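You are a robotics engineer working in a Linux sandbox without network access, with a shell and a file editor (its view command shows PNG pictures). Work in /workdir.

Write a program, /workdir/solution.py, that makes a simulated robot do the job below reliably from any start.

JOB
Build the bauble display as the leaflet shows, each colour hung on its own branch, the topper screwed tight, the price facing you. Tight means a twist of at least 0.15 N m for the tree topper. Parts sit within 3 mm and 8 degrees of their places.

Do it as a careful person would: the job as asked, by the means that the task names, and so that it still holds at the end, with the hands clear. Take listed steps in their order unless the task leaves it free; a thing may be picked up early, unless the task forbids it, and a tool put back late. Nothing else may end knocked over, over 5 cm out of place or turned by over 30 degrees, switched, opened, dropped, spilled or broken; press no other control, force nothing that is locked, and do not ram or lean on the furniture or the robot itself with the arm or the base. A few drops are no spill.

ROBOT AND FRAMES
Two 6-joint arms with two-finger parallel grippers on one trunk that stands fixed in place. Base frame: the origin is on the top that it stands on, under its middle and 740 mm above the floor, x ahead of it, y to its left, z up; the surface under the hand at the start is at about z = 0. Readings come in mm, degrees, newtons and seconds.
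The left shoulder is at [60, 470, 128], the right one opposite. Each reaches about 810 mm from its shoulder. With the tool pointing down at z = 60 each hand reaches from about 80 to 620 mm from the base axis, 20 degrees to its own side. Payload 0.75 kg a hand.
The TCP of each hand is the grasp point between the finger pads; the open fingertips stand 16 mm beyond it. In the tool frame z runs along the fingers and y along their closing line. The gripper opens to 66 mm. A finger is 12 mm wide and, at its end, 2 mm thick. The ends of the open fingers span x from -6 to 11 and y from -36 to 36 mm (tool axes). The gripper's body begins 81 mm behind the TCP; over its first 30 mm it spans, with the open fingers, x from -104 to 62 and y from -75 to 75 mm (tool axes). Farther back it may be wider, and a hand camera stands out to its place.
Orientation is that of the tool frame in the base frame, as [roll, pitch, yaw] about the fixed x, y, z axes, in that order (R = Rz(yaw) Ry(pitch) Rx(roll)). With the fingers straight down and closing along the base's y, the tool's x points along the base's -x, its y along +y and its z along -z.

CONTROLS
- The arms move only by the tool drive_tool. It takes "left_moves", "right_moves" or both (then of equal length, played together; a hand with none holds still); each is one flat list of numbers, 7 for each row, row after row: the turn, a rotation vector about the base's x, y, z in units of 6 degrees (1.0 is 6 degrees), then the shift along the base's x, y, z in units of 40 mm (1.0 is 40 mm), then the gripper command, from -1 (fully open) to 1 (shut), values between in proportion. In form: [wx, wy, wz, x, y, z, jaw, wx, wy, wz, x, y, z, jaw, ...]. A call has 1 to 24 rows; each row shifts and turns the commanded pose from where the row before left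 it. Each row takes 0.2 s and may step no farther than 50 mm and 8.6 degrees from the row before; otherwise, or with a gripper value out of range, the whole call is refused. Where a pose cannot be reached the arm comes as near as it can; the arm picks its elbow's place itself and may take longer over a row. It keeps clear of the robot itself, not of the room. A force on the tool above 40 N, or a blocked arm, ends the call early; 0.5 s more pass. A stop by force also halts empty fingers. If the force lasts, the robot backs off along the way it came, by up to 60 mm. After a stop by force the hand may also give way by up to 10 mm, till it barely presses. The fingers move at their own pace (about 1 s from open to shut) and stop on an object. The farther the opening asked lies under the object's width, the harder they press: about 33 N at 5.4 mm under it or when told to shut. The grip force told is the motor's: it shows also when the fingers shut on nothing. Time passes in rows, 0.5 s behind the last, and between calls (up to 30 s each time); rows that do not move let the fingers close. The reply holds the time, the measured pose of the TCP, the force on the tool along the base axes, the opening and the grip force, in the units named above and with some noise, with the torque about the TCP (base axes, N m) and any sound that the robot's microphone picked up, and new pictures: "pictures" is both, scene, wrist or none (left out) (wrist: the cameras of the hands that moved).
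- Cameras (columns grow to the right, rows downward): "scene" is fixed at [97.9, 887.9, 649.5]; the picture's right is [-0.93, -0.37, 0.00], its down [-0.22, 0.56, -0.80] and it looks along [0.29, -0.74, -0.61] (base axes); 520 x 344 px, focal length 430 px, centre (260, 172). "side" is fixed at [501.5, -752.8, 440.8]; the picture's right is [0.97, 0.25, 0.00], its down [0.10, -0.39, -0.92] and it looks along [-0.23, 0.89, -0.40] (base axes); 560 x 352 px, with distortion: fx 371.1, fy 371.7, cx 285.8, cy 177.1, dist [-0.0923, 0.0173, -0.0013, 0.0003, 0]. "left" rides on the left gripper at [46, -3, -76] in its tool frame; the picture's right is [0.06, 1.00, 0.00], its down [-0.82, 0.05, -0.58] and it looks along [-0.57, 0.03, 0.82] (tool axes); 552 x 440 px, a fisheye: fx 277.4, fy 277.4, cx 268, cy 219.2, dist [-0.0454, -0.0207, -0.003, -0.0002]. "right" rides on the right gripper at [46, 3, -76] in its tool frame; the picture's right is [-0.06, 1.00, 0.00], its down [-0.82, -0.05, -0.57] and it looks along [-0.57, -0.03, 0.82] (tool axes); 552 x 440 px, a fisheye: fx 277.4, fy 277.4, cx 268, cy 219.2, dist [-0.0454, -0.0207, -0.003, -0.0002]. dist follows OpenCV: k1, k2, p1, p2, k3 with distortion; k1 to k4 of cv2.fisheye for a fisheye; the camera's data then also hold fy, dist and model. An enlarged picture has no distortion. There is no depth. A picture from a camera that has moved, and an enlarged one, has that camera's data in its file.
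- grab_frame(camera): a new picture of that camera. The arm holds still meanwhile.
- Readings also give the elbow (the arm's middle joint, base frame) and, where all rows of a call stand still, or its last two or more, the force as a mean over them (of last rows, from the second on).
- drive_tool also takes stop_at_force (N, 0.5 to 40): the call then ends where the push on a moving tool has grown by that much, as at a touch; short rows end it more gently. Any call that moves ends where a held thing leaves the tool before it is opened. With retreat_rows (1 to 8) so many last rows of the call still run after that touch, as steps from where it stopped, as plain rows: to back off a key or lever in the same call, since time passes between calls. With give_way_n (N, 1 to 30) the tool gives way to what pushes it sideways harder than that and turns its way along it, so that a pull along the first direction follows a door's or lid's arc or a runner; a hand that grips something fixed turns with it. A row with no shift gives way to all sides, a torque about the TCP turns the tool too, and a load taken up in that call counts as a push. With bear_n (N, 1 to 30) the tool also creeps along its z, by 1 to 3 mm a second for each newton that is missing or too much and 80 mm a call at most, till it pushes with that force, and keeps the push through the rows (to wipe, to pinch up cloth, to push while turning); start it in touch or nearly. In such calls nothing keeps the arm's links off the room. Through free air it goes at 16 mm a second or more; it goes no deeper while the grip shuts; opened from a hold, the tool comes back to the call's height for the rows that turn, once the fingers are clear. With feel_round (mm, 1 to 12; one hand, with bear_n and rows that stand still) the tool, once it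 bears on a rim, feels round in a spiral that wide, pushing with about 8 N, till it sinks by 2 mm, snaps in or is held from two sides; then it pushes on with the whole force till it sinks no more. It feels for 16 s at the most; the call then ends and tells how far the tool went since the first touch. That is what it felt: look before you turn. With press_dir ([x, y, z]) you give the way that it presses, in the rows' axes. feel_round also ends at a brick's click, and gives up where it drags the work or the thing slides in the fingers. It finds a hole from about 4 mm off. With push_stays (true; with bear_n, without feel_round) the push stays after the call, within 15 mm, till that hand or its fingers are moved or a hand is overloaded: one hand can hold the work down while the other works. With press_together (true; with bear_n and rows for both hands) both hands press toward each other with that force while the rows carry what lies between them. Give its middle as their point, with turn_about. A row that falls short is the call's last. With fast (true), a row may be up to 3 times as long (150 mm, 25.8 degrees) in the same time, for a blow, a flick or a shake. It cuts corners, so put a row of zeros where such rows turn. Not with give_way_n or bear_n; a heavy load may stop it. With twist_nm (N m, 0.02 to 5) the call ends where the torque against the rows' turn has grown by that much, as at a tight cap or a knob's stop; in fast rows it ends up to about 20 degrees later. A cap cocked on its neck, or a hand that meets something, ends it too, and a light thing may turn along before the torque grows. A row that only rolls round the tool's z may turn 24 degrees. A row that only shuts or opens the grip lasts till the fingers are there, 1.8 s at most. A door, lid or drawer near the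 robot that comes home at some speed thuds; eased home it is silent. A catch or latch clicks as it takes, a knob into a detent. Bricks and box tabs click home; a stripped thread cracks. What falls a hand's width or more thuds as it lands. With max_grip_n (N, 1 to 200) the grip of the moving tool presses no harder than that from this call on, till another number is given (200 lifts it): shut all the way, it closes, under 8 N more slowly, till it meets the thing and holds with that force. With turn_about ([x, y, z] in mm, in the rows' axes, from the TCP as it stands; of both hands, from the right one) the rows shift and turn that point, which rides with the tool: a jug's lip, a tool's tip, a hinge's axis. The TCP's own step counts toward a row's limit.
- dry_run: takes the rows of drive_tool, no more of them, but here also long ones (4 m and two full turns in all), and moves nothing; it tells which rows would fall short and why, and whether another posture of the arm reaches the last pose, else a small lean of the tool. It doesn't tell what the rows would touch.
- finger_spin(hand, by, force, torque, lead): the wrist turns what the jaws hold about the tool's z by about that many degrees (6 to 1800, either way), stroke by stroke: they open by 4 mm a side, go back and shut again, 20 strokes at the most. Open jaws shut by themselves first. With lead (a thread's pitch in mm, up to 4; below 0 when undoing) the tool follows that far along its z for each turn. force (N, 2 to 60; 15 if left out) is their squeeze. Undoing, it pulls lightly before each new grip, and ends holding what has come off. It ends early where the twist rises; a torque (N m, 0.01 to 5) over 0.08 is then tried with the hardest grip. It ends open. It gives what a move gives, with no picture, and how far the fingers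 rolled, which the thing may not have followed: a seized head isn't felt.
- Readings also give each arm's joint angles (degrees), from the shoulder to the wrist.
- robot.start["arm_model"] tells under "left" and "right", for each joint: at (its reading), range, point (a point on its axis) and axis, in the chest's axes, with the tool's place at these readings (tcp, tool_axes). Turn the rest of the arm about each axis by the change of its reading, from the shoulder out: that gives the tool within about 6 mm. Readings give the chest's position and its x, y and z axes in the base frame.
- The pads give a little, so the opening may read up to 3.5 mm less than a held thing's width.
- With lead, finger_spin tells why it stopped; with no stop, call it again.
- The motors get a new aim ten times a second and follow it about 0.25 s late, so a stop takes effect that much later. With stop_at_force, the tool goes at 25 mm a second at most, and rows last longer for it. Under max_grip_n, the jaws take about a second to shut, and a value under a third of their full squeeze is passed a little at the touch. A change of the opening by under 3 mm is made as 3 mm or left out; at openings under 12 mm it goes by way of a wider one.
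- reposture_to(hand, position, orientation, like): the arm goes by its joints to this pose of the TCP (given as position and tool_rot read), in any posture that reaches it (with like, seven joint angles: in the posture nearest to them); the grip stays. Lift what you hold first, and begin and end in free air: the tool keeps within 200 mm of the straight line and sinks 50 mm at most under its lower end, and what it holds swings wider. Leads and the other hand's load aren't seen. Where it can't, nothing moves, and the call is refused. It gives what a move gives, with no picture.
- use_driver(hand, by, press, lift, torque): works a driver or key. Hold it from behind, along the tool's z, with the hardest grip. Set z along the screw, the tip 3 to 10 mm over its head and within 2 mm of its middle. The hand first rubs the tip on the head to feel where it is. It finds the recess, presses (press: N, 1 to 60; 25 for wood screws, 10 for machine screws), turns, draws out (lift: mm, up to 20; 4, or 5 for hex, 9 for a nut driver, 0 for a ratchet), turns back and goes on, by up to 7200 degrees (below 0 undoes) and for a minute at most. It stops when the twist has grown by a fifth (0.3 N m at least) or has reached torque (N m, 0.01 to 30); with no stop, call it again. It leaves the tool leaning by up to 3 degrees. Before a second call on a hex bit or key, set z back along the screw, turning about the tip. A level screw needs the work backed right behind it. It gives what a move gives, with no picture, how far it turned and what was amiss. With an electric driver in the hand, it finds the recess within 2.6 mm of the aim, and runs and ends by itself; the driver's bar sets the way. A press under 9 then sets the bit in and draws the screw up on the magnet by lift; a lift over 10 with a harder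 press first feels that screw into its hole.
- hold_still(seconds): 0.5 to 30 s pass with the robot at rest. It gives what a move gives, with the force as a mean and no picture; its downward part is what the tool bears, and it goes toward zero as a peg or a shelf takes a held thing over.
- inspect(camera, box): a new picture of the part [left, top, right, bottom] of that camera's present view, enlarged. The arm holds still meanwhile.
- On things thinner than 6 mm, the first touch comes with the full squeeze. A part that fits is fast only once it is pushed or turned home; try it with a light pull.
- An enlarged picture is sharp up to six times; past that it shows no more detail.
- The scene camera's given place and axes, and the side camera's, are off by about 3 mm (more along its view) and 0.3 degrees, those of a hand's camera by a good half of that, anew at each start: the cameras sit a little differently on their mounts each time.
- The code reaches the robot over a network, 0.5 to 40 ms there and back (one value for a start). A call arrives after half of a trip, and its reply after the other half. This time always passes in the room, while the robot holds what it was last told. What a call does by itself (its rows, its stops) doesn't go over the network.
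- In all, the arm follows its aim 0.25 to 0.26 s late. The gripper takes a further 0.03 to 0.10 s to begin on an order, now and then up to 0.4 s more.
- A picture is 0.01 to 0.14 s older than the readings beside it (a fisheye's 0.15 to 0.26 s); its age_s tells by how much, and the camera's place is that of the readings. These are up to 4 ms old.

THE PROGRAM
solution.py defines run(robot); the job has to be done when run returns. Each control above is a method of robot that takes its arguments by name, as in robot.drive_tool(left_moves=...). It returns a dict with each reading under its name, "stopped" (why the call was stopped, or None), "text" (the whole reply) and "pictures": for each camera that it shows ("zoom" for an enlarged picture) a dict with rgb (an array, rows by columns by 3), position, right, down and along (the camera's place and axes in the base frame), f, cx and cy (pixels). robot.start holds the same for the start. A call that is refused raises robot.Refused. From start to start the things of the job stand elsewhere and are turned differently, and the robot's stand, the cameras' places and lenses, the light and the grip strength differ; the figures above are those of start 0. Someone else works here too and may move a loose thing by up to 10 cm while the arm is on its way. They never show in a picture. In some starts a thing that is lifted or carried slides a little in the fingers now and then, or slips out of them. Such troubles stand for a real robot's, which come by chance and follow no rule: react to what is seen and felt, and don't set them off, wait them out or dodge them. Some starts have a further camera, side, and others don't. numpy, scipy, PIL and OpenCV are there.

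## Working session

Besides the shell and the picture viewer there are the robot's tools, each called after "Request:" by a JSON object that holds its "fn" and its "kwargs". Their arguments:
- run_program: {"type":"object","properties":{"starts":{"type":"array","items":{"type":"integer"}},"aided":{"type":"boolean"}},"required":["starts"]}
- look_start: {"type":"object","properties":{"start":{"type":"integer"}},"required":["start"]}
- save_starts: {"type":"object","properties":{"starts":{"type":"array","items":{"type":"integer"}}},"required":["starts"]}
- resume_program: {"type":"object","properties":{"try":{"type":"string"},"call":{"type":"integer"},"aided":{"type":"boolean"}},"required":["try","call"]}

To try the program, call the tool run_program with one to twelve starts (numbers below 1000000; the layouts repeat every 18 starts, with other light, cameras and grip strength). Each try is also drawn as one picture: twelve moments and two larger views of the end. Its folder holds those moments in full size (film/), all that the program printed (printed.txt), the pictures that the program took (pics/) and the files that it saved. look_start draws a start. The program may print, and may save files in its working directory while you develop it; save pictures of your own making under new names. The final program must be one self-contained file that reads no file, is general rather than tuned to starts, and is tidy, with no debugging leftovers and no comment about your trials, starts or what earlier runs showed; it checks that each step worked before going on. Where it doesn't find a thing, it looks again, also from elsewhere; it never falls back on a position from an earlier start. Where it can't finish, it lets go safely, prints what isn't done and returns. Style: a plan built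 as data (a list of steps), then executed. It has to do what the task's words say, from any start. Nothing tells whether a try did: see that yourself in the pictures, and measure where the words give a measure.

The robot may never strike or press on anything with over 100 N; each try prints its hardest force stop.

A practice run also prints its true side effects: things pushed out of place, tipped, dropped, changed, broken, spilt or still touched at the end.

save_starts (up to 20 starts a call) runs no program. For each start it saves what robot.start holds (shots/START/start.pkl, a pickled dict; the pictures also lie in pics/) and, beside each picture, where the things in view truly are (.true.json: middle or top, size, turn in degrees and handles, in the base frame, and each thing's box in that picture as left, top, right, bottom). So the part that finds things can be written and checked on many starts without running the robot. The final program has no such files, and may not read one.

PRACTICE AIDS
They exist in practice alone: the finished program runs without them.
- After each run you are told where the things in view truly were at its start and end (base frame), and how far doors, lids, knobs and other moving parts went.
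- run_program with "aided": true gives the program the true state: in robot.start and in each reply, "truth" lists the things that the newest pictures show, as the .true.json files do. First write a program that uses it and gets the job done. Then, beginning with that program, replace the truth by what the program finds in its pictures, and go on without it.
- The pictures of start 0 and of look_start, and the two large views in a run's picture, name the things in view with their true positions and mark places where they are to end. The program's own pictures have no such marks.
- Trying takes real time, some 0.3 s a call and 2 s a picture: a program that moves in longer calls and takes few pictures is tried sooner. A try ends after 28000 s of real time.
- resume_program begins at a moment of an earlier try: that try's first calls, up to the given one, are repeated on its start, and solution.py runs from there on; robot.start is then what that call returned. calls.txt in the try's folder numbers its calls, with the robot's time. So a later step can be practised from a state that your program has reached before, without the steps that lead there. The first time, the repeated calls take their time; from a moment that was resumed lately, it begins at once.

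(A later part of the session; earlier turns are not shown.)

```bash
cd /workdir; cat src/c_vision.py
```

```text
# ---------------------------------------------------------------- pictures

def ramp(x, zero, one):
    return np.clip((x - zero) / (one - zero), 0, 1)


# How much a pixel looks like each material, from its redness u, blueness v and lightness l,
# all as logarithms and measured against the table top.
MATERIALS = {
    "brass": lambda u, v, l: ramp(v, -0.27, -0.5) * ramp(u, -0.05, 0.08) * ramp(u, 0.9, 0.7),
    "green": lambda u, v, l: ramp(u, -0.05, -0.25) * ramp(v, 0.1, -0.03),
    "brown": lambda u, v, l: ramp(u, 0.04, 0.11) * ramp(u, 0.55, 0.4) * ramp(u + v, -0.08, -0.02) * ramp(v, 0.08, 0.0) * ramp(l, -0.1, -0.4),
    "wood": lambda u, v, l: ramp(u, 0.03, 0.09) * ramp(u, 0.45, 0.3) * ramp(v, -0.06, -0.15) * ramp(v, -0.55, -0.4) * ramp(l, -0.7, -0.3),
    "marble": lambda u, v, l: ramp(l + 3 * v, -0.2, 0.5) * ramp(np.abs(u), 0.1, 0.05),
    "red": lambda u, v, l: ramp(u, 0.45, 0.75) * ramp(v - 0.2 * u, 0.08, -0.04),
    "pink": lambda u, v, l: ramp(u, 0.2, 0.4) * ramp(v - 0.2 * u, -0.04, 0.08),
    "blue": lambda u, v, l: ramp(u, -0.05, -0.25) * ramp(v, 0.05, 0.2),
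    "gold": lambda u, v, l: ramp(u, -0.05, 0.0) * ramp(u, 0.14, 0.09) * ramp(v, -0.03, -0.07) * ramp(v, -0.4, -0.3) * ramp(l, -1.2, -0.8),
    "plywood": lambda u, v, l: ramp(u, 0.04, 0.12) * ramp(u, 0.6, 0.45) * ramp(v, -0.03, -0.12) * ramp(v, -0.55, -0.4),
    "reddish": lambda u, v, l: ramp(u, 0.3, 0.55),
    "dark": lambda u, v, l: ramp(l, 0.2, -2.0),
}


def table_tint(rgb):
    """The colour of the table and the wall, which fill most of a wide picture."""
    c = rgb[::3, ::3].reshape(-1, 3) + 1.0
    u, v = np.log(c[:, 0] / c[:, 1]), np.log(c[:, 2] / c[:, 1])
    plain = (c[:, 1] > 60) & (np.abs(u) < 0.3) & (v > -0.45) & (v < 0.1)
    return np.exp([np.median(u[plain]), 0, np.median(v[plain])])


def sample(image, uv):
    xy = np.ascontiguousarray(uv, np.float32).reshape(-1, uv.shape[-2], 2)
    out = [cv2.remap(image, xy[k:k + 30000], None, cv2.INTER_LINEAR, borderMode=cv2.BORDER_REPLICATE) for k in range(0, len(xy), 30000)]
    return np.concatenate(out).reshape(uv.shape[:-1] + image.shape[2:])


def camera_pose(data):
    axes = np.array([data["right"], data["down"], data["along"]], float).T
    return pose(data["position"], Rotation.from_matrix(axes).as_matrix())


class Picture:
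    """A picture with its lens, its camera's pose, and what of the robot covers part of it."""

    def __init__(self, data, tint, camera=None, cover=()):
        self.camera, self.cover = camera_pose(data) if camera is None else camera, list(cover)
        self.f, self.centre = data["f"], np.array([data["cx"], data["cy"]]) - 0.5
        self.dist = data["dist"] if data.get("model") == "fisheye" else None
        self.colour = cv2.GaussianBlur(data["rgb"].astype(np.float32), (0, 0), 0.7) / tint.astype(np.float32)
        self.size = np.array(self.colour.shape[1::-1])
        logs = np.log(self.colour + 6)
        u, v, green = logs[..., 0] - logs[..., 1], logs[..., 2] - logs[..., 1], logs[..., 1]
        plain = (np.abs(u) < 0.04) & (np.abs(v) < 0.04) & (green > np.log(70))
        level = np.median(green[plain]) if plain.mean() > 0.05 else np.log(140)
        self.features, self.maps = (u, v, green - level), {}
        self.unclaimed = np.ones(green.shape, np.float32)

    def material(self, name):
        if name not in self.maps:
            self.maps[name] = MATERIALS[name](*self.features).astype(np.float32)
        return self.maps[name]

    def bent(self, angle):
        return angle * (1 + sum(k * angle ** (2 * i + 2) for i, k in enumerate(self.dist)))

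    def project(self, points):
        """Pixels of points given in the camera's frame."""
        if self.dist is None:
            return self.centre + self.f * points[:, :2] / np.maximum(points[:, 2:], 1e-3)
        r = np.linalg.norm(points[:, :2], axis=1, keepdims=True) + 1e-9
        return self.centre + self.f * points[:, :2] / r * self.bent(np.minimum(np.arctan2(r, points[:, 2:]), 1.3))

    def rays(self, uv):
        xy = (np.atleast_2d(uv) - self.centre) / self.f
        if self.dist is not None:
            r, angles = np.linalg.norm(xy, axis=1, keepdims=True) + 1e-9, np.linspace(0, 1.3, 200)
            xy = xy / r * np.tan(np.interp(r, self.bent(angles), angles))
        return unit(np.c_[xy, np.ones(len(xy))])

    def shows(self, points, border=4):
        uv = self.project(points)
        return (unit(points)[:, 2] > 0.5) & np.all((uv > border) & (uv < self.size - 1 - border), axis=1)

    def share_in_view(self, points):
        """The share of some points of the room that lie in the picture, clear of the robot."""
        points = carry(inverse(self.camera), points)
        clear = self.shows(points)
        for shapes, place, margin in self.cover:
            for shape in shapes:
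                clear &= ~shape.hides(inverse(place)[:3, 3], carry(inverse(place), points), margin)
        return clear.mean()

    def claim(self, shapes, place):
        """Marks the pixels of a thing that has been found, so that they don't count for another."""
        seen = inverse(self.camera) @ place
        for shape in shapes:
            points = carry(seen, shape.outline(inverse(seen)[:3, 3], 4.0)[0])
            if len(points) > 2 and points[:, 2].min() > 20:
                hull = cv2.convexHull(np.round(self.project(points)).astype(np.int32))
                cv2.fillConvexPoly(self.unclaimed, hull, 0)
                cv2.polylines(self.unclaimed, [hull], True, 0, 7)


# ---------------------------------------------------------------- fitting shapes to pictures

class Outline:
    """Points on the edges of a body that a picture should show."""

    def __init__(self, picture, shapes, place, others, gap=4.0):
        eye = inverse(place)[:3, 3]
        parts, names = [], []
        for shape in shapes:
            if shape.material is None:
                continue
            spacing = max(0.15, gap * np.linalg.norm(shape.a.reshape(-1, 3).mean(0) - eye) / picture.f)
            points, tangents, out, rim = shape.outline(eye, spacing)
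            keep = picture.shows(carry(place, points))
            for other in shapes:
                if other is not shape and keep.any():
                    keep[keep] = ~other.hides(eye, points[keep], -0.05)
            parts.append(np.c_[points, tangents, out, rim][keep])
            names += [shape.material] * int(keep.sum())
        table, keep = np.vstack(parts), np.ones(len(names), bool)
        for other_shapes, other_place, margin in others:
            back = inverse(other_place)
            points = carry(back @ place, table[:, :3])
            for other in other_shapes:
                keep[keep] = ~other.hides(back[:3, 3], points[keep], margin)
        table, self.names = table[keep], np.array(names)[keep]
        self.picture, self.points, self.rim = picture, table[:, :3], table[:, 9] > 0
        self.uv = self.pixels(place)
        along = unit(self.pixels(place, 0.05 * table[:, 3:6]) - self.uv)
        self.normals = along[:, ::-1] * [1, -1]
        self.normals *= np.where(((self.pixels(place, 0.05 * table[:, 6:9]) - self.uv) * self.normals).sum(1) < 0, -1, 1)[:, None]

    def pixels(self, place, offset=0.0):
        return self.picture.project(carry(place, self.points + offset))

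    def edges(self, reach):
        """For each point the offset of the likeliest edge along its normal, and a weight."""
        steps = np.arange(-reach - 3, reach + 3.1, 0.5)
        uv = self.uv[:, None] + steps[:, None] * self.normals[:, None]
        side = self.normals[:, None, ::-1] * [1.2, -1.2]
        colour = sum(sample(self.picture.colour, uv + k * side) for k in (-1, 0, 1)) / 3
        slope = np.linalg.norm(colour[:, 2:] - colour[:, :-2], axis=2)[:, 4:-4]
        level = colour[:, 5:-5].mean(2)
        peak = (slope[:, 1:-1] >= slope[:, :-2]) & (slope[:, 1:-1] > slope[:, 2:])
        trust = ramp(slope / (level + 25), 0.015, 0.09)[:, 1:-1] * peak
        for name in set(self.names):
            rows = self.names == name
            m = sample(self.picture.material(name), uv[rows])
            inner, outer = m[:, 2:-10], m[:, 10:-2]
            if name in ("dark", "marble"):
                trust[rows] *= ramp(inner - outer, 0.0, 0.1)
            elif name in ("gold", "plywood"):
                trust[rows] *= 0.3 + 0.7 * inner
            else:
                trust[rows] *= np.where(self.rim[rows, None], 0.15 * inner + 0.85 * ramp(inner - outer, 0, 0.4), np.minimum(inner, outer))
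        offsets = steps[6:-6]
        score = trust * np.exp(-0.8 * (offsets / reach) ** 2) * (slope[:, 1:-1] / (slope.max(1, keepdims=True) + 1e-6)) ** 0.3
        rows, best = np.arange(len(score)), score.argmax(1)
        a, b, c = slope[rows, best], slope[rows, best + 1], slope[rows, best + 2]
        return offsets[best] + 0.25 * np.clip((c - a) / (2 * b - a - c + 1e-6), -1, 1), trust[rows, best]

    def slide(self, reach, turns=(0,)):
        """The shift and turn in the picture that best lays the outline on its materials."""
        blur = max(1.5, reach / 16)
        grid = np.array(list(product(np.arange(-reach, reach + 1, blur), repeat=2)))
        chosen = np.flatnonzero(self.rim)[::max(1, int(self.rim.sum()) // 150)]
        middle, best = self.uv.mean(0), (-np.inf, self.uv)
        slopes = {}
        for name in set(self.names[chosen]):
            smooth = cv2.GaussianBlur(self.picture.material(name), (0, 0), blur)
            slopes[name] = np.dstack(np.gradient(smooth)[::-1])
        for angle in turns:
            R = rot_z(angle)[:2, :2]
            uv, score = middle + (self.uv - middle) @ R.T, np.zeros(len(grid))
            for name, slope in slopes.items():
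                rows = chosen[self.names[chosen] == name]
                score -= (sample(slope, uv[rows] + grid[:, None]) * (self.normals[rows] @ R.T)).sum((1, 2))
            score *= 1 - 0.15 * (grid ** 2).sum(1) / reach ** 2
            if score.max() > best[0]:
                best = (score.max(), uv + grid[score.argmax()])
        return best[1]


class Fit:
    """Finds the numbers x for which layout(x) explains some pictures.

    layout(x) lists, for each picture, (picture, targets, cover): targets are (shapes, place) pairs to
    be matched, cover are (shapes, place, margin) that may hide them; a place is in the camera's frame.
    """

    def __init__(self, layout, spread, slide=0, turns=(0,), reaches=(10, 6, 4, 2.5, 2)):
        spread = np.asarray(spread, float)
        self.layout, self.prior = layout, np.linalg.inv(spread) if spread.ndim == 2 else np.diag(spread ** -2.0)
        self.x, self.information = np.zeros(len(spread)), self.prior
        self.support, self.counts = [], []
        if slide:
            outlines, slopes = self.linear()
            for outline, J in zip(outlines, slopes):
                if outline.rim.sum() > 10:
                    moved = (outline.slide(slide, turns) - outline.uv).ravel()
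                    A, w = J.reshape(-1, len(self.x)), 3.0 / len(J)
                    self.information = self.information + w * A.T @ A
                    self.x = self.x + np.linalg.solve(self.information, w * A.T @ (moved - A @ self.x))
        for reach in reaches:
            self.refine(reach)

    def places(self, x):
        return [place for _, targets, _ in self.layout(x) for _, place in targets]

    def linear(self):
        outlines = [Outline(picture, shapes, place, [(s, p, 0.3) for k, (s, p) in enumerate(targets) if k != i] + list(cover))
                    for picture, targets, cover in self.layout(self.x) for i, (shapes, place) in enumerate(targets)]
        varied = [self.places(self.x + 0.01 * e) for e in np.eye(len(self.x))]
        return outlines, [np.stack([o.pixels(v[k]) - o.uv for v in varied], axis=2) / 0.01 for k, o in enumerate(outlines)]

    def refine(self, reach):
        self.outlines, slopes = self.linear()
        self.counts = [len(o.uv) for o in self.outlines]
        self.support = [0.0] * len(self.counts)
        if not sum(self.counts):
            return
        A = np.vstack([np.einsum("nk,nkx->nx", o.normals, J) for o, J in zip(self.outlines, slopes)])
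        offsets, trust = np.hstack([o.edges(reach) for o in self.outlines if len(o.uv)])
        step = np.zeros(len(self.x))
        for scale in np.geomspace(reach, max(0.5, reach / 5), 6):
            w = trust / (1 + ((offsets - A @ step) / scale) ** 2) ** 2 / max(1.5, reach / 2) ** 2
            self.information = self.prior + (A.T * w) @ A
            step = np.linalg.solve(self.information, (A.T * w) @ offsets - self.prior @ self.x)
        self.x = self.x + step
        self.misses = offsets - A @ step
        self.found = (np.abs(self.misses) < 1.0) & (trust > 0.25)
        self.support = [part.mean() if len(part) else 0.0 for part in np.split(self.found, np.cumsum(self.counts)[:-1])]

    def doubt(self):
        return np.sqrt(np.diag(np.linalg.inv(self.information)))


def fit_body(pictures, shapes, place, spread, cover=(), **options):
    """The pose near a guess at which some shapes lie on their edges in some pictures."""
    eyes = [inverse(picture.camera) for picture in pictures]
    hidden = [picture.cover + [(other, eye @ at, 0.5) for other, at in cover] for picture, eye in zip(pictures, eyes)]
    fit = Fit(lambda x: [(picture, [(shapes, eye @ nudged(place, x))], others) for picture, eye, others in zip(pictures, eyes, hidden)],
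              spread, **options)
    return nudged(place, fit.x), fit


def likeness(picture, probes, places):
    """For each of some poses, how well a part's probes show their materials."""
    seen, score = inverse(picture.camera) @ places, 1.0
    for material, share, points in probes:
        points = (points @ seen[:, :3, :3].transpose(0, 2, 1) + seen[:, None, :3, 3]).reshape(-1, 3)
        values = sample(picture.material(material) * picture.unclaimed, picture.project(points).reshape(len(places), -1, 2))
        score = score * (values * picture.shows(points).reshape(values.shape)).mean(1) / share
    return score


def sightings(picture, kind, rests, spots, most):
    """The likeliest poses of a part that rests in one of some ways at one of some spots."""
    material, _, points = kind.probes[0]
    places = np.tile(rests[0], (len(spots), 1, 1))
    places[:, :2, 3] += spots
    core = carry(inverse(rests[0]), ring(5, 0, 5) + [0, 0, carry(rests[0], points)[:, 2].mean()])
    spots = spots[likeness(picture, [(material, 1, core)], places) > 0.1]
    if not len(spots):
        return []
    places = np.tile(np.array(rests), (len(spots), 1, 1, 1))
    places[:, :, :2, 3] += spots[:, None]
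    places = places.reshape(-1, 4, 4)
    score = np.hstack([likeness(picture, kind.probes, part) for part in np.array_split(places, 1 + len(places) // 20000)])
    found = []
    while score.max() > 0.35 and len(found) < most:
        near = np.linalg.norm(places[:, :2, 3] - places[score.argmax(), :2, 3], axis=1) < 20
        best = np.flatnonzero(near & (score > 0.93 * score.max()))
        found.append(places[best[np.linalg.norm(places[best, :2, 3] - places[best, :2, 3].mean(0), axis=1).argmin()]])
        score[near] = 0
    return found
```

```bash
cd /workdir; cat src/d_models.py
```

```text
# ---------------------------------------------------------------- the hand's shape

WIDEST = 66.0
PAD = np.array([3.4, 0.0, 16.0])
PALM = Body([block((-35, -75, -100), (22, 75, -79)), block((20, -9, -93), (63, 9, -71)),
             block((-105, -28, -150), (-55, 28, -108)), block((-60, -32, -200), (28, 32, -100))], 12)


def finger(sign, width, sections, material=None):
    """A finger from its cross sections: (z, least x, most x, inner y, outer y)."""
    return Solid([(x, sign * (width / 2 + y), z) for z, x0, x1, y0, y1 in sections for x in (x0, x1) for y in (y0, y1)],
                 material, creases=False)


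@lru_cache(None)
def fingers(width):
    sections = [(16, -2, 8.5, 0, 2), (-52, -29, 31, 0, 25), (-80, -20, 20, 0, 25)]
    return Body([finger(sign, width, sections) for sign in (1, -1)], 8)


def fingertips(width):
    return [finger(sign, width, [(16, -1.4, 7.6, 0, 1.6), (0, -7.6, 11, 1.2, 7.2)], "dark") for sign in (1, -1)]


# ---------------------------------------------------------------- the kit

BASE_TOP, POST_TOP, STUD_TOP = 30.0, 269.0, 283.0
TRAY_TOP = 8.0
SLOT = np.array([0.0, -48.0, BASE_TOP])
POST = Body([Solid(np.vstack([rectangle(4, 4, BASE_TOP), rectangle(4, 4, 265), rectangle(2.9, 2.9, POST_TOP)]), "brass", creases=False),
             lathe([(2.9, POST_TOP), (2.9, STUD_TOP - 1.5), (2.0, STUD_TOP)], "brass", 16)])
SLAB = Body([Solid(np.vstack([rectangle(65, 65, 0, 4), rectangle(65, 65, BASE_TOP - 0.1, 4)])),
             Face(rectangle(65, 65, BASE_TOP, 4), (0, 0, 1), "marble"),
             Face(rectangle(15.3, 2.2, BASE_TOP, centre=SLOT[:2]), (0, 0, 1))], 8)


def spun(step, rest=pose(), whole=360):
    return [upright(0, 0, 0, yaw) @ rest for yaw in np.arange(0, whole, step)]


def grip(point, azimuth, tilt, depth=6.0, roll=0.0):
    """The tool's pose that has a point between the pads, some way behind their ends."""
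    return pose(point, pointing(azimuth, tilt) @ rot_z(roll)) @ pose((0, 0, depth) - PAD)


class Sleeve:
    """Every kind of part tells:

    body: its shapes.
    probes: (material, share, points), where that share of the points shows the material from any side.
    standing, lying: its poses at the origin as it is laid out, and as it may be after a fall.
    span, opening, squeeze: its width between the pads, the opening to go round it, and the grip force.
    crisp: the share of its outline that a picture may be expected to show.
    """
    crisp = 0.85
    span, opening, squeeze = 22.0, 40.0, 25.0

    def __init__(self, height):
        self.half = half = height / 2
        self.body = Body([lathe([(11, -half), (11, half)], "brown"),
                          Face(ring(6.3, half, 16), (0, 0, 1)), Face(ring(6.3, -half, 16), (0, 0, -1))])
        self.probes = [("brown", 0.9, np.vstack([ring(7, z, 4) for z in np.linspace(3 - half, half - 8, 5)]))]
        self.standing, self.lying = [pose((0, 0, half))], spun(15, pose((0, 0, 11), rot_y(90)), 180)
        self.symmetries = spun(10)

    def grips(self):
        return [grip((0, 0, self.half - 11), azimuth, 49, 9) for azimuth in range(0, 360, 10)]


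class Branch:
    span, opening, squeeze, crisp, half = 24.0, 42.0, 30.0, 0.75, 7.0

    def __init__(self, hangers):
        self.hangers = hangers
        beads = np.array([(side * (x + d), 0, 0) for side in (1, -1) for x in hangers for d in (-13, 13)], float)
        self.end = beads[:, 0].max()
        shapes = [block((-12, -12, -7), (12, 12, 7), "green")] + [Rod((12 * s, 0, 0), (self.end * s, 0, 0), 3, "green") for s in (1, -1)]
        shapes += [ball(bead, 5, "wood") for bead in beads] + [Face(rectangle(4.15, 4.15, z), (0, 0, z / 7)) for z in (7, -7)]
        self.body = Body(shapes)
        rod = [(side * x, 0, 0) for side in (1, -1) for x in (20, *hangers)]
        self.probes = [("green", 0.9, np.vstack([rectangle(8, 8, 3), rod])), ("wood", 0.9, beads)]
        self.standing, self.lying = spun(2, pose((0, 0, 7)), 180), []
        self.symmetries = spun(180)

    def grips(self, tilts=(47,), back=5):
        return [end @ grip((-back, 0, 3.5), 0, tilt) for end in self.symmetries for tilt in tilts]


class Topper:
    span, opening, squeeze, crisp, half = 33.0, 52.0, 33.0, 0.6, 0.0
    body = Body([lathe([(12, 0), (12, 10), (8, 12.5)], "brass"),
                 lathe([(8, 12.5), (14, 18), (16.6, 26), (15.5, 32), (5, 47)], "brass", 12),
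                 lathe([(5, 47), (7.5, 52), (4, 57)], "brass", 16), lathe([(4, 57), (1.1, 82)], "brass", 12)])
    probes = [("brass", 0.85, np.vstack([ring(8, 4, 4), ring(12, 26, 6), [(0, 0, 40), (0, 0, 52), (0, 0, 62)]]))]
    standing, lying, symmetries = [pose()], spun(15, pose((-26, 0, 12), rot_y(80))), spun(10)

    def grips(self):
        return [grip((0, 0, 27), azimuth, 32, 10) for azimuth in range(0, 360, 10)]


ARC = np.array([0.0, 0.0, 51.0])
HOOK = np.array([(x, 0, z) for x, z in [(0, 26), (0, 32.5), (-7.5, 40.5), (-7.5, 51), (-5.3, 56.3), (0, 58.5), (5.3, 56.3), (7.5, 51), (7.5, 50)]])


class Bauble:
    """Its hook opens toward +x."""
    span, opening, squeeze, crisp = 1.6, 22.0, 20.0, 0.45
    standing, symmetries = [upright(0, 0, 27, 90)], [pose()]
    lying = [T for roll in (90, -90) for T in spun(20, pose((0, 0, 20), rot_y(109) @ rot_z(roll)))]

    def __init__(self, colour):
        shapes = [ball((0, 0, 1), 19.4, "reddish" if colour in ("red", "pink") else colour), lathe([(7.2, 18.5), (6, 26.2)], "brass", 12)]
        self.body = Body(shapes + [Rod(a, b, 0.8, "brass") for a, b in zip(HOOK, HOOK[1:])])
        self.probes = [(colour, 0.7 if colour == "red" else 0.5, np.vstack([ring(14, 0, 12), ring(8, -8, 4)])),
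                       ("brass", 0.5, np.vstack([ring(4, 25, 6), ring(5, 21, 6)]))]

    def grips(self):
        return [grip(ARC, 180, tilt, -2.5) for tilt in (41, 38, 44, 48)]


TAB = 10.0


class Tag:
    """Its price is on the side of -y."""
    span, opening, squeeze, crisp = 4.0, 24.0, 25.0, 0.6
    plate = rectangle(29, 16.5, 0, 5, (0, TAB + 16.5))[:, [0, 2, 1]]
    body = Body([Solid(np.vstack([plate - (0, 2, 0), plate + (0, 2, 0)]), "plywood"), block((-15, -2, 0), (15, 2, TAB), "plywood")])
    probes = [("reddish", 0.3, np.array(list(product(range(-16, 17, 4), [-2.0], (21, 26, 31))))),
              ("plywood", 0.9, np.array([(x, -2, z) for x in (-25, 25) for z in (16, 26, 36)] + [(x, -2, 40.0) for x in (-15, 0, 15)]))]
    standing, symmetries = spun(10), [pose()]
    lying = [T for face in (90, -90) for T in spun(10, pose((0, 0, 2), rot_x(face)) @ pose((0, 0, -26)))]

    def grips(self):
        return [end @ grip((x, 0, 32), 0, tilt, 8, roll) for end in spun(180) for x in (0, -10) for tilt in (40, 34, 28, 46) for roll in (0, 180)]


KIT = [("longest branch", Branch((66, 124)), 1), ("long branch", Branch((99,)), 1),
       ("short branch", Branch((75,)), 1), ("shortest branch", Branch((51,)), 1),
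       ("long sleeve", Sleeve(75), 1), ("short sleeve", Sleeve(36), 3), ("topper", Topper(), 1),
       ("pink bauble", Bauble("pink"), 2), ("red bauble", Bauble("red"), 4), ("blue bauble", Bauble("blue"), 2),
       ("gold bauble", Bauble("gold"), 2), ("price tag", Tag(), 1)]


class Thing:
    """A part: place is its pose in the room, in_hand in the tool, and seat on the base, where known."""

    def __init__(self, name, kind):
        self.name, self.kind, self.body = name, kind, kind.body
        self.place = self.in_hand = self.seat = None


SPOTS = np.array(list(product(np.arange(90, 520, 2.5), np.arange(-290, 560, 2.5))))


def recognise(pictures, things, spots=SPOTS, fallen=False):
    """Gives a place to each thing without one that some pictures show well enough."""
    def take(thing):
        for picture in pictures:
            picture.claim(thing.body.shapes, thing.place)

    for thing in things:
        if thing.place is not None:
            take(thing)
    for _, kind, _ in KIT:
        missing = [thing for thing in things if thing.kind is kind and thing.place is None and thing.in_hand is None]
        candidates = []
        for picture, rests in product(pictures if missing else [], [kind.standing] + [kind.lying] * (fallen and len(kind.lying) > 0)):
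            for guess in sightings(picture, kind, rests, spots, len(missing) + 3):
                if isinstance(kind, Tag) and carry(inverse(guess), picture.camera[:3, 3])[1] > 0:
                    guess = guess @ upright(0, -4, 0, 180)
                place, fit = fit_body([picture], kind.body.shapes, guess, [5, 5, 1.5, 0.3, 0.3, 12], reaches=(6, 4, 2.5, 2))
                candidates.append((fit.support[0] / kind.crisp * picture.share_in_view(kind.body.cloud_at(place)[:, :3]), picture, place))
        for thing in missing:
            scores = [edges * min(1, likeness(picture, kind.probes, place[None])[0]) ** 2 for edges, picture, place in candidates]
            for score, (_, _, place) in sorted(zip(scores, candidates), key=lambda pair: -pair[0]):
                cloud = kind.body.cloud_at(place)
                if score > 0.6 and all(other.body.gap(other.place, cloud) > -3 for other in things if other.place is not None):
                    thing.place, thing.score = place, score
                    take(thing)
                    break
```

```bash
cd /workdir; cat src/e_arm.py
```

```text
# ---------------------------------------------------------------- the room

class Trouble(Exception):
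    """Something did not go as it should."""


class Room:
    """What an arm has to keep clear of: a floor, large bodies with flat faces, and a cloud."""

    def __init__(self, floor, slabs, clouds):
        self.floor, self.slabs = floor, slabs
        self.cloud = np.vstack(clouds + [body.cloud_at(place) for body, place in slabs])

    def gap(self, body, place):
        own = body.cloud_at(place)
        return min((own[:, 2] - own[:, 3]).min() - self.floor, body.gap(place, self.cloud),
                   *(slab.gap(at, own) for slab, at in self.slabs))


PEDESTAL = Rod((0, 0, 0), (0, 0, 120), 72).cloud(20)


def limbs(side, q):
    points = chain(side, q)[1]
    return [Rod(points[1], points[2], 50), Rod(points[2], points[3], 38)]


def slack(side, q, room, width, load=None):
    """Room to spare round an arm in a posture; load is a body with its pose in the hand."""
    if not within_limits(q):
        return -np.inf
    tool = forward(side, q)
    links = limbs(side, q)
    own = np.vstack([PEDESTAL + [*SHOULDER[side][:2], 0, 0], links[0].cloud(20)])
    gaps = [room.gap(fingers(round(width)), tool), room.gap(PALM, tool) - 5, PALM.gap(tool, own)]
    gaps += [(link.distance(room.cloud[:, :3]) - room.cloud[:, 3]).min() - 15 for link in links]
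    if load:
        gaps += [room.gap(load[0], tool @ load[1]), load[0].gap(tool @ load[1], own)]
    return min(gaps)


def sweep(side, a, b):
    """About how far the hand's farthest point goes between two postures."""
    d = difference(forward(side, b), forward(side, a))
    return max(np.linalg.norm(d[:3]) + 2.6 * np.linalg.norm(d[3:]), 3 * np.abs(b - a).max())


def find_way(side, start, goal, room_at, margin=20.0):
    """Postures that lead from start to goal with room to spare, by growing a tree from each end."""
    ends = [(end, room_at(end) - 1.5) for end in (start, goal)]

    def free(a, b):
        steps = np.linspace(a, b, 2 + int(sweep(side, a, b) / 14))[1:]
        return all(room_at(q) >= min(margin, *(spare + 0.12 * sweep(side, end, q) for end, spare in ends))
                   for q in steps[np.argsort(np.arange(len(steps)) * 0.618 % 1)])

    def branch(tree, q):
        for way in sorted(tree, key=lambda way: np.abs(way[-1] - q).sum())[:2]:
            if free(way[-1], q):
                return way + [q]

    if free(start, goal):
        return [goal]
    dice, trees = np.random.default_rng(0), ([[start]], [[goal]])
    for k in range(600):
        near = forward(side, start + (goal - start) * dice.choice([0, 1, dice.random()]))
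        size = 0.4 + k / 100
        q = joints_for(side, nudged(near, size * dice.normal([-20, 0, 50, 0, 0, 0], [40, 40, 40, 8, 8, 8])), start)
        if q is None or room_at(q) < margin / 2:
            continue
        ways = [branch(tree, q) for tree in trees]
        if all(ways):
            way = ways[0] + ways[1][-2::-1]
            for i in range(len(way) - 2, 0, -1):
                if free(way[i - 1], way[i + 1]):
                    del way[i]
            return way[1:]
        for tree, way in zip(trees, ways):
            if way:
                tree.append(way)
    raise Trouble("no free way for the %s hand" % side)


# ---------------------------------------------------------------- an arm with its camera

class Arm:
    """Poses here are true ones: the joints' readings are corrected by calibrated offsets."""

    def __init__(self, cell, side):
        self.cell, self.side = cell, side
        self.offsets, self.opening, self.held = np.zeros(6), WIDEST, None
        self.read = read_joints(side, cell.reply)
        self.aim, self.push = forward(side, self.read - sag(side, self.read)), np.zeros(6)
        start = cell.reply["pictures"][side]
        self.tint = table_tint(start["rgb"])
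        self.lens = Picture(start, self.tint)
        self.mount = self.told_mount = inverse(forward(side, self.read)) @ self.lens.camera

    @property
    def q(self):
        return self.read + self.offsets

    @property
    def tool(self):
        return forward(self.side, self.q)

    @property
    def width(self):
        return self.cell.reply[self.side + "_grip_width"]

    @property
    def load(self):
        return self.held and (self.held.body, self.held.in_hand)

    def cloud(self):
        return np.vstack([PALM.cloud_at(self.tool), fingers(round(self.width)).cloud_at(self.tool)] +
                         [limb.cloud(20) for limb in limbs(self.side, self.q)])

    def posture(self, tool, near=None):
        q = joints_for(self.side, tool, near)
        return q if within_limits(q) else None

    def drive(self, aims, rest=0, **options):
        """Plays commanded poses as rows. Tells whether they ran to their end."""
        jaw = 1 - 2 * float(np.clip(self.opening, 0, WIDEST)) / WIDEST
        aims = list(aims) + [aims[-1] if aims else self.aim] * rest
        for first in range(0, len(aims), 24):
            part = [self.aim] + aims[first:first + 24]
            steps = [difference(b, a) for a, b in zip(part, part[1:])]
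            rows = [float(x) for d in steps for x in (*d[3:] / 6, *d[:3] / 40, jaw)]
            reply = self.cell.call("drive_tool", **{self.side + "_moves": rows}, **options)
            self.aim = part[-1]
            if any("out of reach" in key for key in reply):
                self.aim = forward(self.side, self.read - sag(self.side, self.read) + FRICTION * self.push)
                return False
            if reply["stopped"]:
                tool = forward(self.side, self.read)
                between = [nudged(a, d * t) for a, d in zip(part, steps) for t in np.linspace(0, 1, 21)]
                self.aim = min(between, key=lambda T: np.linalg.norm(difference(T, tool) * [1, 1, 1, 2, 2, 2]))
                return False
        return True

    def follow(self, postures, stride=30.0, rest=0, free=True, **options):
        """Goes through postures, commanding ahead of each joint by its friction and its sag.

        In free air, the miss at the end tells where the command really lies.
        """
        aims, here = [], self.q
        for q in postures:
            self.push = np.where(np.abs(q - here) > 0.04, np.sign(q - here), self.push)
            for between in np.linspace(here, q, 1 + int(np.ceil(sweep(self.side, here, q) / stride + 1e-6)))[1:]:
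                read = between - self.offsets
                aim, last = forward(self.side, read - sag(self.side, read) + FRICTION * self.push), (aims or [self.aim])[-1]
                d = difference(aim, last)
                count = int(max(np.linalg.norm(d[:3]) / 48, np.linalg.norm(d[3:]) / 8.4)) + 1
                aims += [nudged(last, d * (k + 1) / count) for k in range(count)]
            here = q
        arrived = self.drive(aims, rest, **options)
        if arrived and free:
            self.aim = nudged(self.aim, 0.35 * np.clip(difference(self.tool, forward(self.side, here)), -4, 4))
        return arrived

    def straight(self, start, end, near):
        """Postures along a straight line of the tool, or None where it leaves the arm's reach."""
        d, postures = difference(end, start), []
        for t in np.linspace(0, 1, 2 + int(np.linalg.norm(d * [1, 1, 1, 2, 2, 2]) / 20))[1:]:
            near = self.posture(nudged(start, d * t), near)
            if near is None:
                return None
            postures.append(near)
        return postures

    def move(self, tool, stride=12.0, **options):
        postures = self.straight(self.tool, tool, self.q)
        if postures is None:
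            raise Trouble("a place is out of the %s hand's reach" % self.side)
        return self.follow(postures, stride, **options)

    def settle(self, tool, point=PAD, within=0.5, tries=5):
        """Goes to a pose in free air, then trims a point of the hand sideways by the wrist, which has least friction."""
        self.move(tool, 8)
        for _ in range(tries):
            here = carry(self.tool, point)
            miss = carry(tool, point) - here
            rise = miss[2] * (abs(miss[2]) > 1.2)
            if np.linalg.norm(miss[:2]) < within and not rise:
                break
            J = jacobian(self.side, self.q, here)[:, [0, 3, 4, 5]]
            A = np.vstack([J[:2], 0.6 * J[3:], np.diag([2.0, 0.3, 0.2, 0.1])])
            command = joints_for(self.side, shifted(self.aim, [0, 0, rise]), self.read)
            command[[0, 3, 4, 5]] += np.linalg.lstsq(A, np.r_[miss[:2], np.zeros(7)], rcond=None)[0]
            self.drive([forward(self.side, command)])
        return np.r_[carry(tool, point) - carry(self.tool, point), difference(tool, self.tool)[3:]]

    def travel(self, tool, room):
        """Goes to a pose by a way that keeps clear of everything."""
        goal = self.posture(tool)
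        if goal is None:
            raise Trouble("a place is out of the %s hand's reach" % self.side)
        width = max(self.width, self.opening)
        way = find_way(self.side, self.q, goal, lambda q: slack(self.side, q, room, width, self.load))
        for q in way:
            ease = q + (self.q - q) * min(1, 15 / (sweep(self.side, self.q, q) + 1e-6))
            if not self.follow([ease, (ease + q) / 2, q], 40):
                raise Trouble("the %s hand was stopped on its way" % self.side)

    def open_to(self, width):
        self.opening = width
        self.drive([], 1)

    def close(self, force):
        self.opening = 0.0
        self.drive([], 1, max_grip_n=force)
        self.drive([], 2)

    def view(self, point, distance, azimuth, tilt, above=0.1):
        """The tool's pose from which its camera has a point ahead, a little clear of the fingers."""
        R = pointing(azimuth, tilt)
        camera = pose(R=R) @ self.mount
        return pose(point - camera[:3, 3] - distance * unit(camera[:3, 2] - above * camera[:3, 1]), R)

    def zoom(self, points, margin=15):
        """An enlarged picture that takes in some points of the room, once the arm has come to rest."""
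        self.cell.call("hold_still", seconds=0.7)
        uv = self.lens.project(carry(inverse(self.tool @ self.mount), points))
        low = np.clip(uv.min(0) - margin, 0, self.lens.size - 60)
        high = np.clip(uv.max(0) + margin, low + 60, self.lens.size)
        data = self.cell.call("inspect", camera=self.side, box=[int(x) for x in (*low, *high)])["pictures"]["zoom"]
        self.read = joints_for(self.side, camera_pose(data) @ inverse(self.told_mount), self.read)
        return Picture(data, self.tint, self.tool @ self.mount, [(fingers(round(self.width)).shapes, inverse(self.mount), 1.0)])

    def calibrate_mount(self):
        """Finds where the camera sits from where it sees the open fingertips."""
        tips = fingertips(self.width)
        picture = self.zoom(carry(self.tool, np.vstack([tip.corners for tip in tips])))
        fit = Fit(lambda x: [(picture, [(tips, inverse(shifted(self.told_mount, x)))], [])], [2.5] * 3, slide=30)
        if fit.support[0] > 0.2:
            self.mount = shifted(self.told_mount, fit.x)
```

```bash
cd /workdir; cat src/f_cell.py src/g_hands.py
```

```text
# ---------------------------------------------------------------- the robot at its table

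TRUNK = Body([Rod((0, 0, 0), (0, 0, 900), 50)])
LEAFLET = Body([Solid([(x + 0.53 * z, y, z) for x in (518, 700) for y in (-140, 400) for z in (0, 280)])], 40)
TALLEST = 95.0
UNSURVEYED = Body([block((200, -800, 0), (800, -340, 88))], 40)
PARKED = {"left": pose((230, 400, 260), pointing(-20, 10)), "right": pose((230, -280, 250), pointing(20, 10))}
SURVEY = {"left": [((360, 410), 0), ((340, 400), -55), ((230, 220), -50), ((400, 280), -30), ((290, 60), -55), ((450, 50), -60)],
          "right": [((350, -170), 30), ((360, -120), 75), ((330, 30), 65)]}


class Cell:
    def __init__(self, robot):
        self.robot, self.reply = robot, robot.start
        self.left, self.right = Arm(self, "left"), Arm(self, "right")
        self.things = [Thing(name, kind) for name, kind, count in KIT for _ in range(count)]
        self.base, self.surveyed = None, False

    def call(self, control, **arguments):
        reply = getattr(self.robot, control)(**arguments)
        if "left_position" in reply:
            self.reply = reply
            for arm in (self.left, self.right):
                arm.read = read_joints(arm.side, reply)
        return reply

    def room(self, arm, without=(), floor=0.0):
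        """Until everything has been found, the whole table counts as covered with things."""
        other = self.right if arm is self.left else self.left
        clouds = [TRUNK.cloud] + ([] if other in without else [other.cloud()])
        clouds += [thing.body.cloud_at(thing.place) for thing in self.things
                   if thing.place is not None and thing not in without]
        slabs = [(LEAFLET, pose()), (UNSURVEYED, pose())]
        if self.base is not None:
            slabs += [] if SLAB in without else [(SLAB, self.base)]
            clouds += [] if POST in without else [POST.cloud_at(self.base)]
        return Room(floor if self.surveyed else TALLEST, slabs, clouds)

    def go_and_see(self, arm, point, distances, azimuths, tilts, spare=25, above=0.1):
        """Takes the first of some views of a point that the arm can get to."""
        room = self.room(arm)
        for azimuth, distance, tilt in product(azimuths, distances, tilts):
            tool = arm.view(point, distance, azimuth, tilt, above)
            if slack(arm.side, arm.posture(tool), room, WIDEST, arm.load) > spare:
                arm.travel(tool, room)
                return True
        return False

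    def rise(self):
        """Lifts both hands straight up, above the post if they can."""
        for arm in (self.left, self.right):
            lifts = np.arange(0, STUD_TOP + 45 - arm.tool[2, 3], 10)
            lift = max([0, *(z for z in lifts if arm.posture(shifted(arm.tool, [0, 0, z + 15])) is not None)])
            arm.move(shifted(arm.tool, [0, 0, lift]), 25)

    def park(self, arm):
        if np.linalg.norm(difference(arm.tool, PARKED[arm.side])) > 15:
            arm.travel(PARKED[arm.side], self.room(arm))

    def fit_base(self, picture, place, spread, **options):
        return fit_body([picture], SLAB.shapes + POST.shapes, place, spread, self.cover(picture, place), **options)

    def base_in(self, picture):
        """The base's pose from a wide picture: the post is a tall brass line on a white block."""
        feet = np.array(list(product(np.arange(200, 560, 3.0), np.arange(-200, 400, 3.0), [0])))

        def seen(material, points):
            uv = picture.project(carry(inverse(picture.camera), (feet[:, None] + points).reshape(-1, 3)))
            return sample(cv2.GaussianBlur(picture.material(material), (0, 0), 1.0), uv.reshape(len(feet), -1, 2)).mean(1)

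        score = seen("brass", np.linspace((0, 0, 35), (0, 0, 280), 30)) * (0.2 + seen("marble", ring(50, BASE_TOP, 12)))
        foot = feet[score.argmax()]
        fits = [self.fit_base(picture, upright(*foot, yaw), [8, 8, 3, 0.3, 0.3, 10], slide=10) for yaw in range(-135, -45, 15)]
        place, fit = max(fits, key=lambda found: found[1].support[0])
        return upright(*place[:2, 3], 0, wrap(heading(place[:, 0]) + 90, 90) - 90) if fit.support[0] > 0.4 else None

    def find_base(self):
        for camera in [name for name in ("scene", "side", "left", "right") if name in self.robot.start["pictures"]]:
            data = self.call("grab_frame", camera=camera)["pictures"][camera]
            self.base = self.base_in(Picture(data, table_tint(data["rgb"])))
            if self.base is not None:
                return
        raise Trouble("the base is nowhere to be seen")

    def calibrate(self, arm, turns):
        """Finds an arm's joint offsets, and with the left arm the base's place, from views of the base."""
        arm.calibrate_mount()
        mount, base, views = arm.mount, self.base, []
        outline = carry(base, np.vstack([rectangle(65, 65, 0), rectangle(65, 65, BASE_TOP), [(0, 0, STUD_TOP)]]))
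        spread = np.r_[[3.0] * 6, [0.7] * 3, [0.2] * 3, [8, 8, 5] if arm is self.left else [1, 1, 0.1]]

        def misses(x):
            at = nudged(base, np.r_[x[12:14], 0, 0, 0, x[14]])
            return np.hstack([weights @ difference(camera @ inverse(forward(arm.side, read + x[:6]) @ nudged(mount, x[6:12])) @ at, seen)
                              for read, camera, seen, weights in views] + [x / spread])

        facing = heading(base[:3, 3] - SHOULDER[arm.side])
        for turned, tilt in turns:
            azimuths = facing + turned * np.array([1, 0.8, 0.6, 0.4])
            if not self.go_and_see(arm, carry(self.base, (0, 0, 130)), (310, 350, 280, 400), azimuths, (tilt, tilt / 2), 25 if views else 33):
                continue
            picture = arm.zoom(outline, 20 if len(views) > 1 else 45)
            seen, fit = self.fit_base(picture, self.base, [20] * 3 + [4] * 3, slide=70, turns=range(-6, 7, 3), reaches=(14, 10, 6, 4, 2.5, 2))
            if fit.support[0] < 0.55:
                continue
            doubt = np.linalg.inv(fit.information) + np.diag([0.5] * 3 + [0.08] * 3) ** 2
            views.append((arm.read, picture.camera, seen, np.linalg.cholesky(np.linalg.inv(doubt)).T))
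            x = least_squares(misses, np.zeros(15), loss="soft_l1", f_scale=2.5).x
            arm.offsets, arm.mount = x[:6], nudged(mount, x[6:12])
            if arm is self.left:
                self.base = nudged(base, np.r_[x[12:14], 0, 0, 0, x[14]])
        if len(views) < 3:
            raise Trouble("the %s camera does not see the base well" % arm.side)

    def cover(self, picture, place, but=None):
        """What may stand between a camera and a place."""
        sight = Rod(picture.camera[:3, 3], place[:3, 3], 70)
        bodies = [(thing.body, thing.place) for thing in self.things if thing.place is not None and thing is not but]
        bodies += [(arm.held.body, arm.tool @ arm.held.in_hand) for arm in (self.left, self.right) if arm.held not in (None, but)]
        bodies += [(POST, self.base), (SLAB, self.base)] if but else []
        return [(body.shapes, at) for body, at in bodies if sight.distance(body.cloud_at(at)[:, :3]).min() < 0]

    def overview(self, arm, spot, azimuth):
        """A wide picture of the table round a spot, as a list that is empty where the arm can't get there."""
        point = np.array([*spot, 20.0])
        if not self.go_and_see(arm, point, (340, 300, 380), azimuth + np.array([0, -15, 15, -30, 30]), (0, 12), 20, 0.28):
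            return []
        return [arm.zoom(point + np.vstack([ring(150, 0, 8), ring(60, 80, 8)]), 2)]

    def survey(self, arm, turned=0):
        return [picture for spot, azimuth in SURVEY[arm.side] for picture in self.overview(arm, spot, azimuth + turned)]

    def find_all(self, pictures, fallen=False):
        """Finds every loose thing whose place isn't known, with more views as long as one is missing."""
        more = product((25, -25, 0), (self.left, self.right))
        while True:
            recognise(pictures, self.things, fallen=fallen)
            missing = [thing.name for thing in self.things if thing.place is None and thing.in_hand is None]
            if not missing:
                return
            turned, arm = next(more, (None, None))
            if arm is None:
                raise Trouble("not found: " + ", ".join(missing))
            pictures = self.survey(arm, turned)
            self.park(arm)

    def prepare(self):
        """Calibrates both arms on the base and finds all the parts."""
        self.rise()
        self.find_base()
        self.park(self.right)
        self.calibrate(self.left, [(0, 20), (-45, 5), (-40, 30), (45, 30), (50, 5)])
        pictures = self.survey(self.left)
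        self.park(self.left)
        self.calibrate(self.right, [(0, 20), (-35, 25), (35, 5), (30, 35), (-15, 35)])
        pictures += self.survey(self.right)
        self.park(self.right)
        self.find_all(pictures)
        self.surveyed = True

    def find_again(self, thing, arm):
        """Looks for a thing that isn't where it was: first near there, then everywhere."""
        spot, thing.place, thing.in_hand, thing.seat = (arm.tool if thing.place is None else thing.place)[:2, 3], None, None, None
        for turned in (0, 40, -40):
            recognise(self.overview(arm, spot, heading(spot - SHOULDER[arm.side][:2]) + turned), self.things, fallen=True)
            if thing.place is not None:
                return
        self.park(arm)
        self.find_all([], fallen=True)

    def match(self, picture, thing, place, spread, doubt):
        """The pose of a thing that lies within some millimetres of a guess, or None."""
        scale = picture.f / np.linalg.norm(place[:3, 3] - picture.camera[:3, 3])
        found, fit = fit_body([picture], thing.body.shapes, place, spread, self.cover(picture, place, thing),
                              slide=doubt * scale * (doubt > 2), reaches=(14, 10, 6, 4, 2.5, 2))
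        note("match", thing.name, picture, fit, found, place)
        return found if fit.counts[0] > 40 and fit.support[0] > 0.55 * thing.kind.crisp else None

    def close_up(self, arm, thing, place, also=()):
        near = thing.body.cloud[:, :3]
        points = carry(place, near[np.linalg.norm(near, axis=1) < 85])
        return arm.zoom(np.vstack([points, points.mean(0) + ring(35, 0, 4), *also]), 25)

    def see(self, arm, thing, doubt=10.0):
        """Renews the place of a thing from where the arm stands. Tells whether it is there."""
        found = self.match(self.close_up(arm, thing, thing.place), thing, thing.place, [doubt / 2, doubt / 2, 2, 0.8, 0.8, doubt], doubt)
        if found is not None:
            thing.place = found
        return found is not None

    def see_in_hand(self, arm, picture=None):
        """Renews the pose of the held thing, which can slide and swivel between the pads. Tells whether it is there."""
        thing, tool = arm.held, arm.tool
        place = tool @ thing.in_hand
        picture = picture or self.close_up(arm, thing, place)
        lever = np.cross(tool[:3, :3].T, place[:3, 3] - carry(tool, PAD)).T
        B = np.block([[tool[:3, :3], np.radians(lever)], [np.zeros((3, 3)), tool[:3, :3]]]) * [3, 0.7, 3, 1.5, 6, 1.5]
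        for doubt in (0, 12):
            found = self.match(picture, thing, place, B @ B.T, doubt)
            if found is not None:
                thing.in_hand = inverse(tool) @ found
                return True
        return False


# ---------------------------------------------------------------- taking and putting down

def spare(arm, tools, room, width, load=None):
    """The least room round an arm in some poses of its tool."""
    least = np.inf
    for tool in tools:
        least = min(least, slack(arm.side, arm.posture(tool), room, width, load))
        if least < -20:
            break
    return least


def strain(arm, tool):
    """Grows as a pose gets awkward: a wrist that is twisted or nearly straight, an elbow that is nearly straight."""
    q = arm.posture(tool)
    return np.inf if q is None else abs(q[3]) / 30 + 6 * ramp(abs(q[4]), 25, 5) + 8 * ramp(q[2], 50, 25)


def backed(tool, distance):
    return tool @ pose((0, 0, -distance))


def standoff(thing, tool):
    """The pose from which the fingers go straight in, with their tips just higher than the thing."""
    cloud = thing.body.cloud_at(thing.place)
    rise = (cloud[:, 2] + cloud[:, 3]).max() + 12 - carry(tool, PAD)[2]
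    return backed(tool, float(np.clip(rise / max(0.3, -tool[2, 2]), 38, 85)))


def choose_grip(cell, arm, thing, grips, onward=None):
    """The grip with most room to take a thing where it is; onward(grip) tells the room for what follows."""
    room, rated = cell.room(arm, [thing], -12), []
    for hold in grips:
        tool = thing.place @ hold
        lowest = carry(tool, np.vstack([PALM.cloud[:, :3], fingers(round(thing.kind.opening)).cloud[:, :3]]))[:, 2].min()
        gap = spare(arm, [tool, standoff(thing, tool), shifted(tool, [0, 0, 40])], room, thing.kind.opening)
        if gap > 1 and lowest > 0:
            gap = min(gap, onward(hold)) if onward else gap
            rated += [(min(gap, 12) - strain(arm, tool) / 2 - 0.002 * len(rated), hold)] if gap > 1 else []
    return max(rated, key=lambda pair: pair[0])[1] if rated else None


def take(cell, arm, thing, hold, lift):
    """One attempt to take a thing. Tells whether the hand has it; if not, its place is known anew."""
    kind, known = thing.kind, thing.place
    arm.opening = kind.opening
    arm.travel(standoff(thing, known @ hold), cell.room(arm))
    if not cell.see(arm, thing):
        cell.find_again(thing, arm)
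        return False
    if np.linalg.norm(difference(thing.place, known) * [1, 1, 1, 0, 0, 0.5]) > 12:
        return False
    arm.move(backed(thing.place @ hold, 14), 10)
    if not cell.see(arm, thing, 4):
        arm.move(standoff(thing, known @ hold))
        cell.find_again(thing, arm)
        return False
    tool = thing.place @ hold
    miss = arm.settle(tool, within=0.8, tries=3)
    arm.close(kind.squeeze)
    note("take", thing.name, miss, arm.width)
    arm.held, thing.in_hand, thing.place, rest = thing, inverse(arm.tool) @ thing.place, None, thing.place
    if abs(arm.width - kind.span + 1.5) < 4:
        arm.move(shifted(tool, [0, 0, lift]), 10)
        if holding(cell, arm):
            return True
    arm.held, thing.in_hand, thing.place = None, None, rest
    arm.open_to(kind.opening)
    arm.move(standoff(thing, tool))
    if not cell.see(arm, thing):
        cell.find_again(thing, arm)
    return False


def holding(cell, arm, picture=None):
    return arm.width > arm.held.kind.span - 6 and cell.see_in_hand(arm, picture)


def pick(cell, arm, thing, grips, onward=None, lift=40):
    """Takes a thing by the best of some grips. Tells False where none of them will do."""
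    for _ in range(6):
        hold = choose_grip(cell, arm, thing, grips, onward)
        if hold is None:
            return False
        if take(cell, arm, thing, hold, lift):
            return True
    raise Trouble("the %s hand does not get hold of the %s" % (arm.side, thing.name))


def let_go(cell, arm, place=None, back=45):
    """Opens the hand and draws it back along the fingers."""
    thing = arm.held
    arm.open_to(thing.kind.opening)
    arm.held, thing.place, thing.in_hand = None, arm.tool @ thing.in_hand if place is None else place, None
    arm.move(backed(arm.tool, back), 10)


def free_places(cell, arm, rests):
    """Poses on the bare table, the roomiest first, at which an arm can put down what it holds."""
    thing, room = arm.held, cell.room(arm, floor=-50)
    places = [shifted(rest, [x, y, 0]) for x in range(170, 460, 25) for y in range(-200, 320, 25) for rest in rests]
    places = [place for place in places if arm.posture(place @ inverse(thing.in_hand)) is not None]
    rated = [(room.gap(thing.body, place) - strain(arm, place @ inverse(thing.in_hand)), place) for place in places]
    for gap, place in sorted(rated, key=lambda pair: -pair[0]):
        tool = place @ inverse(thing.in_hand)
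        if gap > 8 and spare(arm, [tool, backed(tool, 45), shifted(tool, [0, 0, 40])], room, thing.kind.opening) > 10:
            yield place


def put_down(cell, arm, place):
    thing = arm.held
    arm.travel(shifted(place, [0, 0, 35]) @ inverse(thing.in_hand), cell.room(arm))
    if not holding(cell, arm):
        raise Slipped(arm)
    arm.move(shifted(place, [0, 0, 6]) @ inverse(thing.in_hand), 10)
    arm.move(shifted(place, [0, 0, -2]) @ inverse(thing.in_hand), 3, free=False)
    let_go(cell, arm, place)


class Slipped(Trouble):
    def __init__(self, arm):
        super().__init__("the %s slipped in the %s hand" % (arm.held.name, arm.side))


def bring_near(cell, thing):
    """The right hand lays a branch where the left one can take it."""
    left, right = cell.left, cell.right
    cell.park(left)
    if not pick(cell, right, thing, thing.kind.grips((0, 15, 30), 0), lift=50):
        raise Trouble("there is no room to take the " + thing.name)
    rests = [upright(0, 0, 7, yaw) for yaw in range(0, 360, 15) if abs(wrap(yaw + 70, 180)) < 36]
    room = cell.room(left, [right], -50)

    def ease(place):
        tools = [place @ hold for hold in thing.kind.grips()]
        return max(min(25, spare(left, [tool, backed(tool, 45)], room, thing.kind.opening)) - 3 * strain(left, tool) for tool in tools)

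    place = max(islice(filter(lambda place: ease(place) > -10 , free_places(cell, right, rests)), 40), key=ease, default=None)
    if place is None:
        raise Trouble("there is no room to hand over the " + thing.name)
    put_down(cell, right, place)
    note("dry", place[:2, 3].round(), round(heading(place[:, 0])), round(ease(place)))
    cell.park(right)
```

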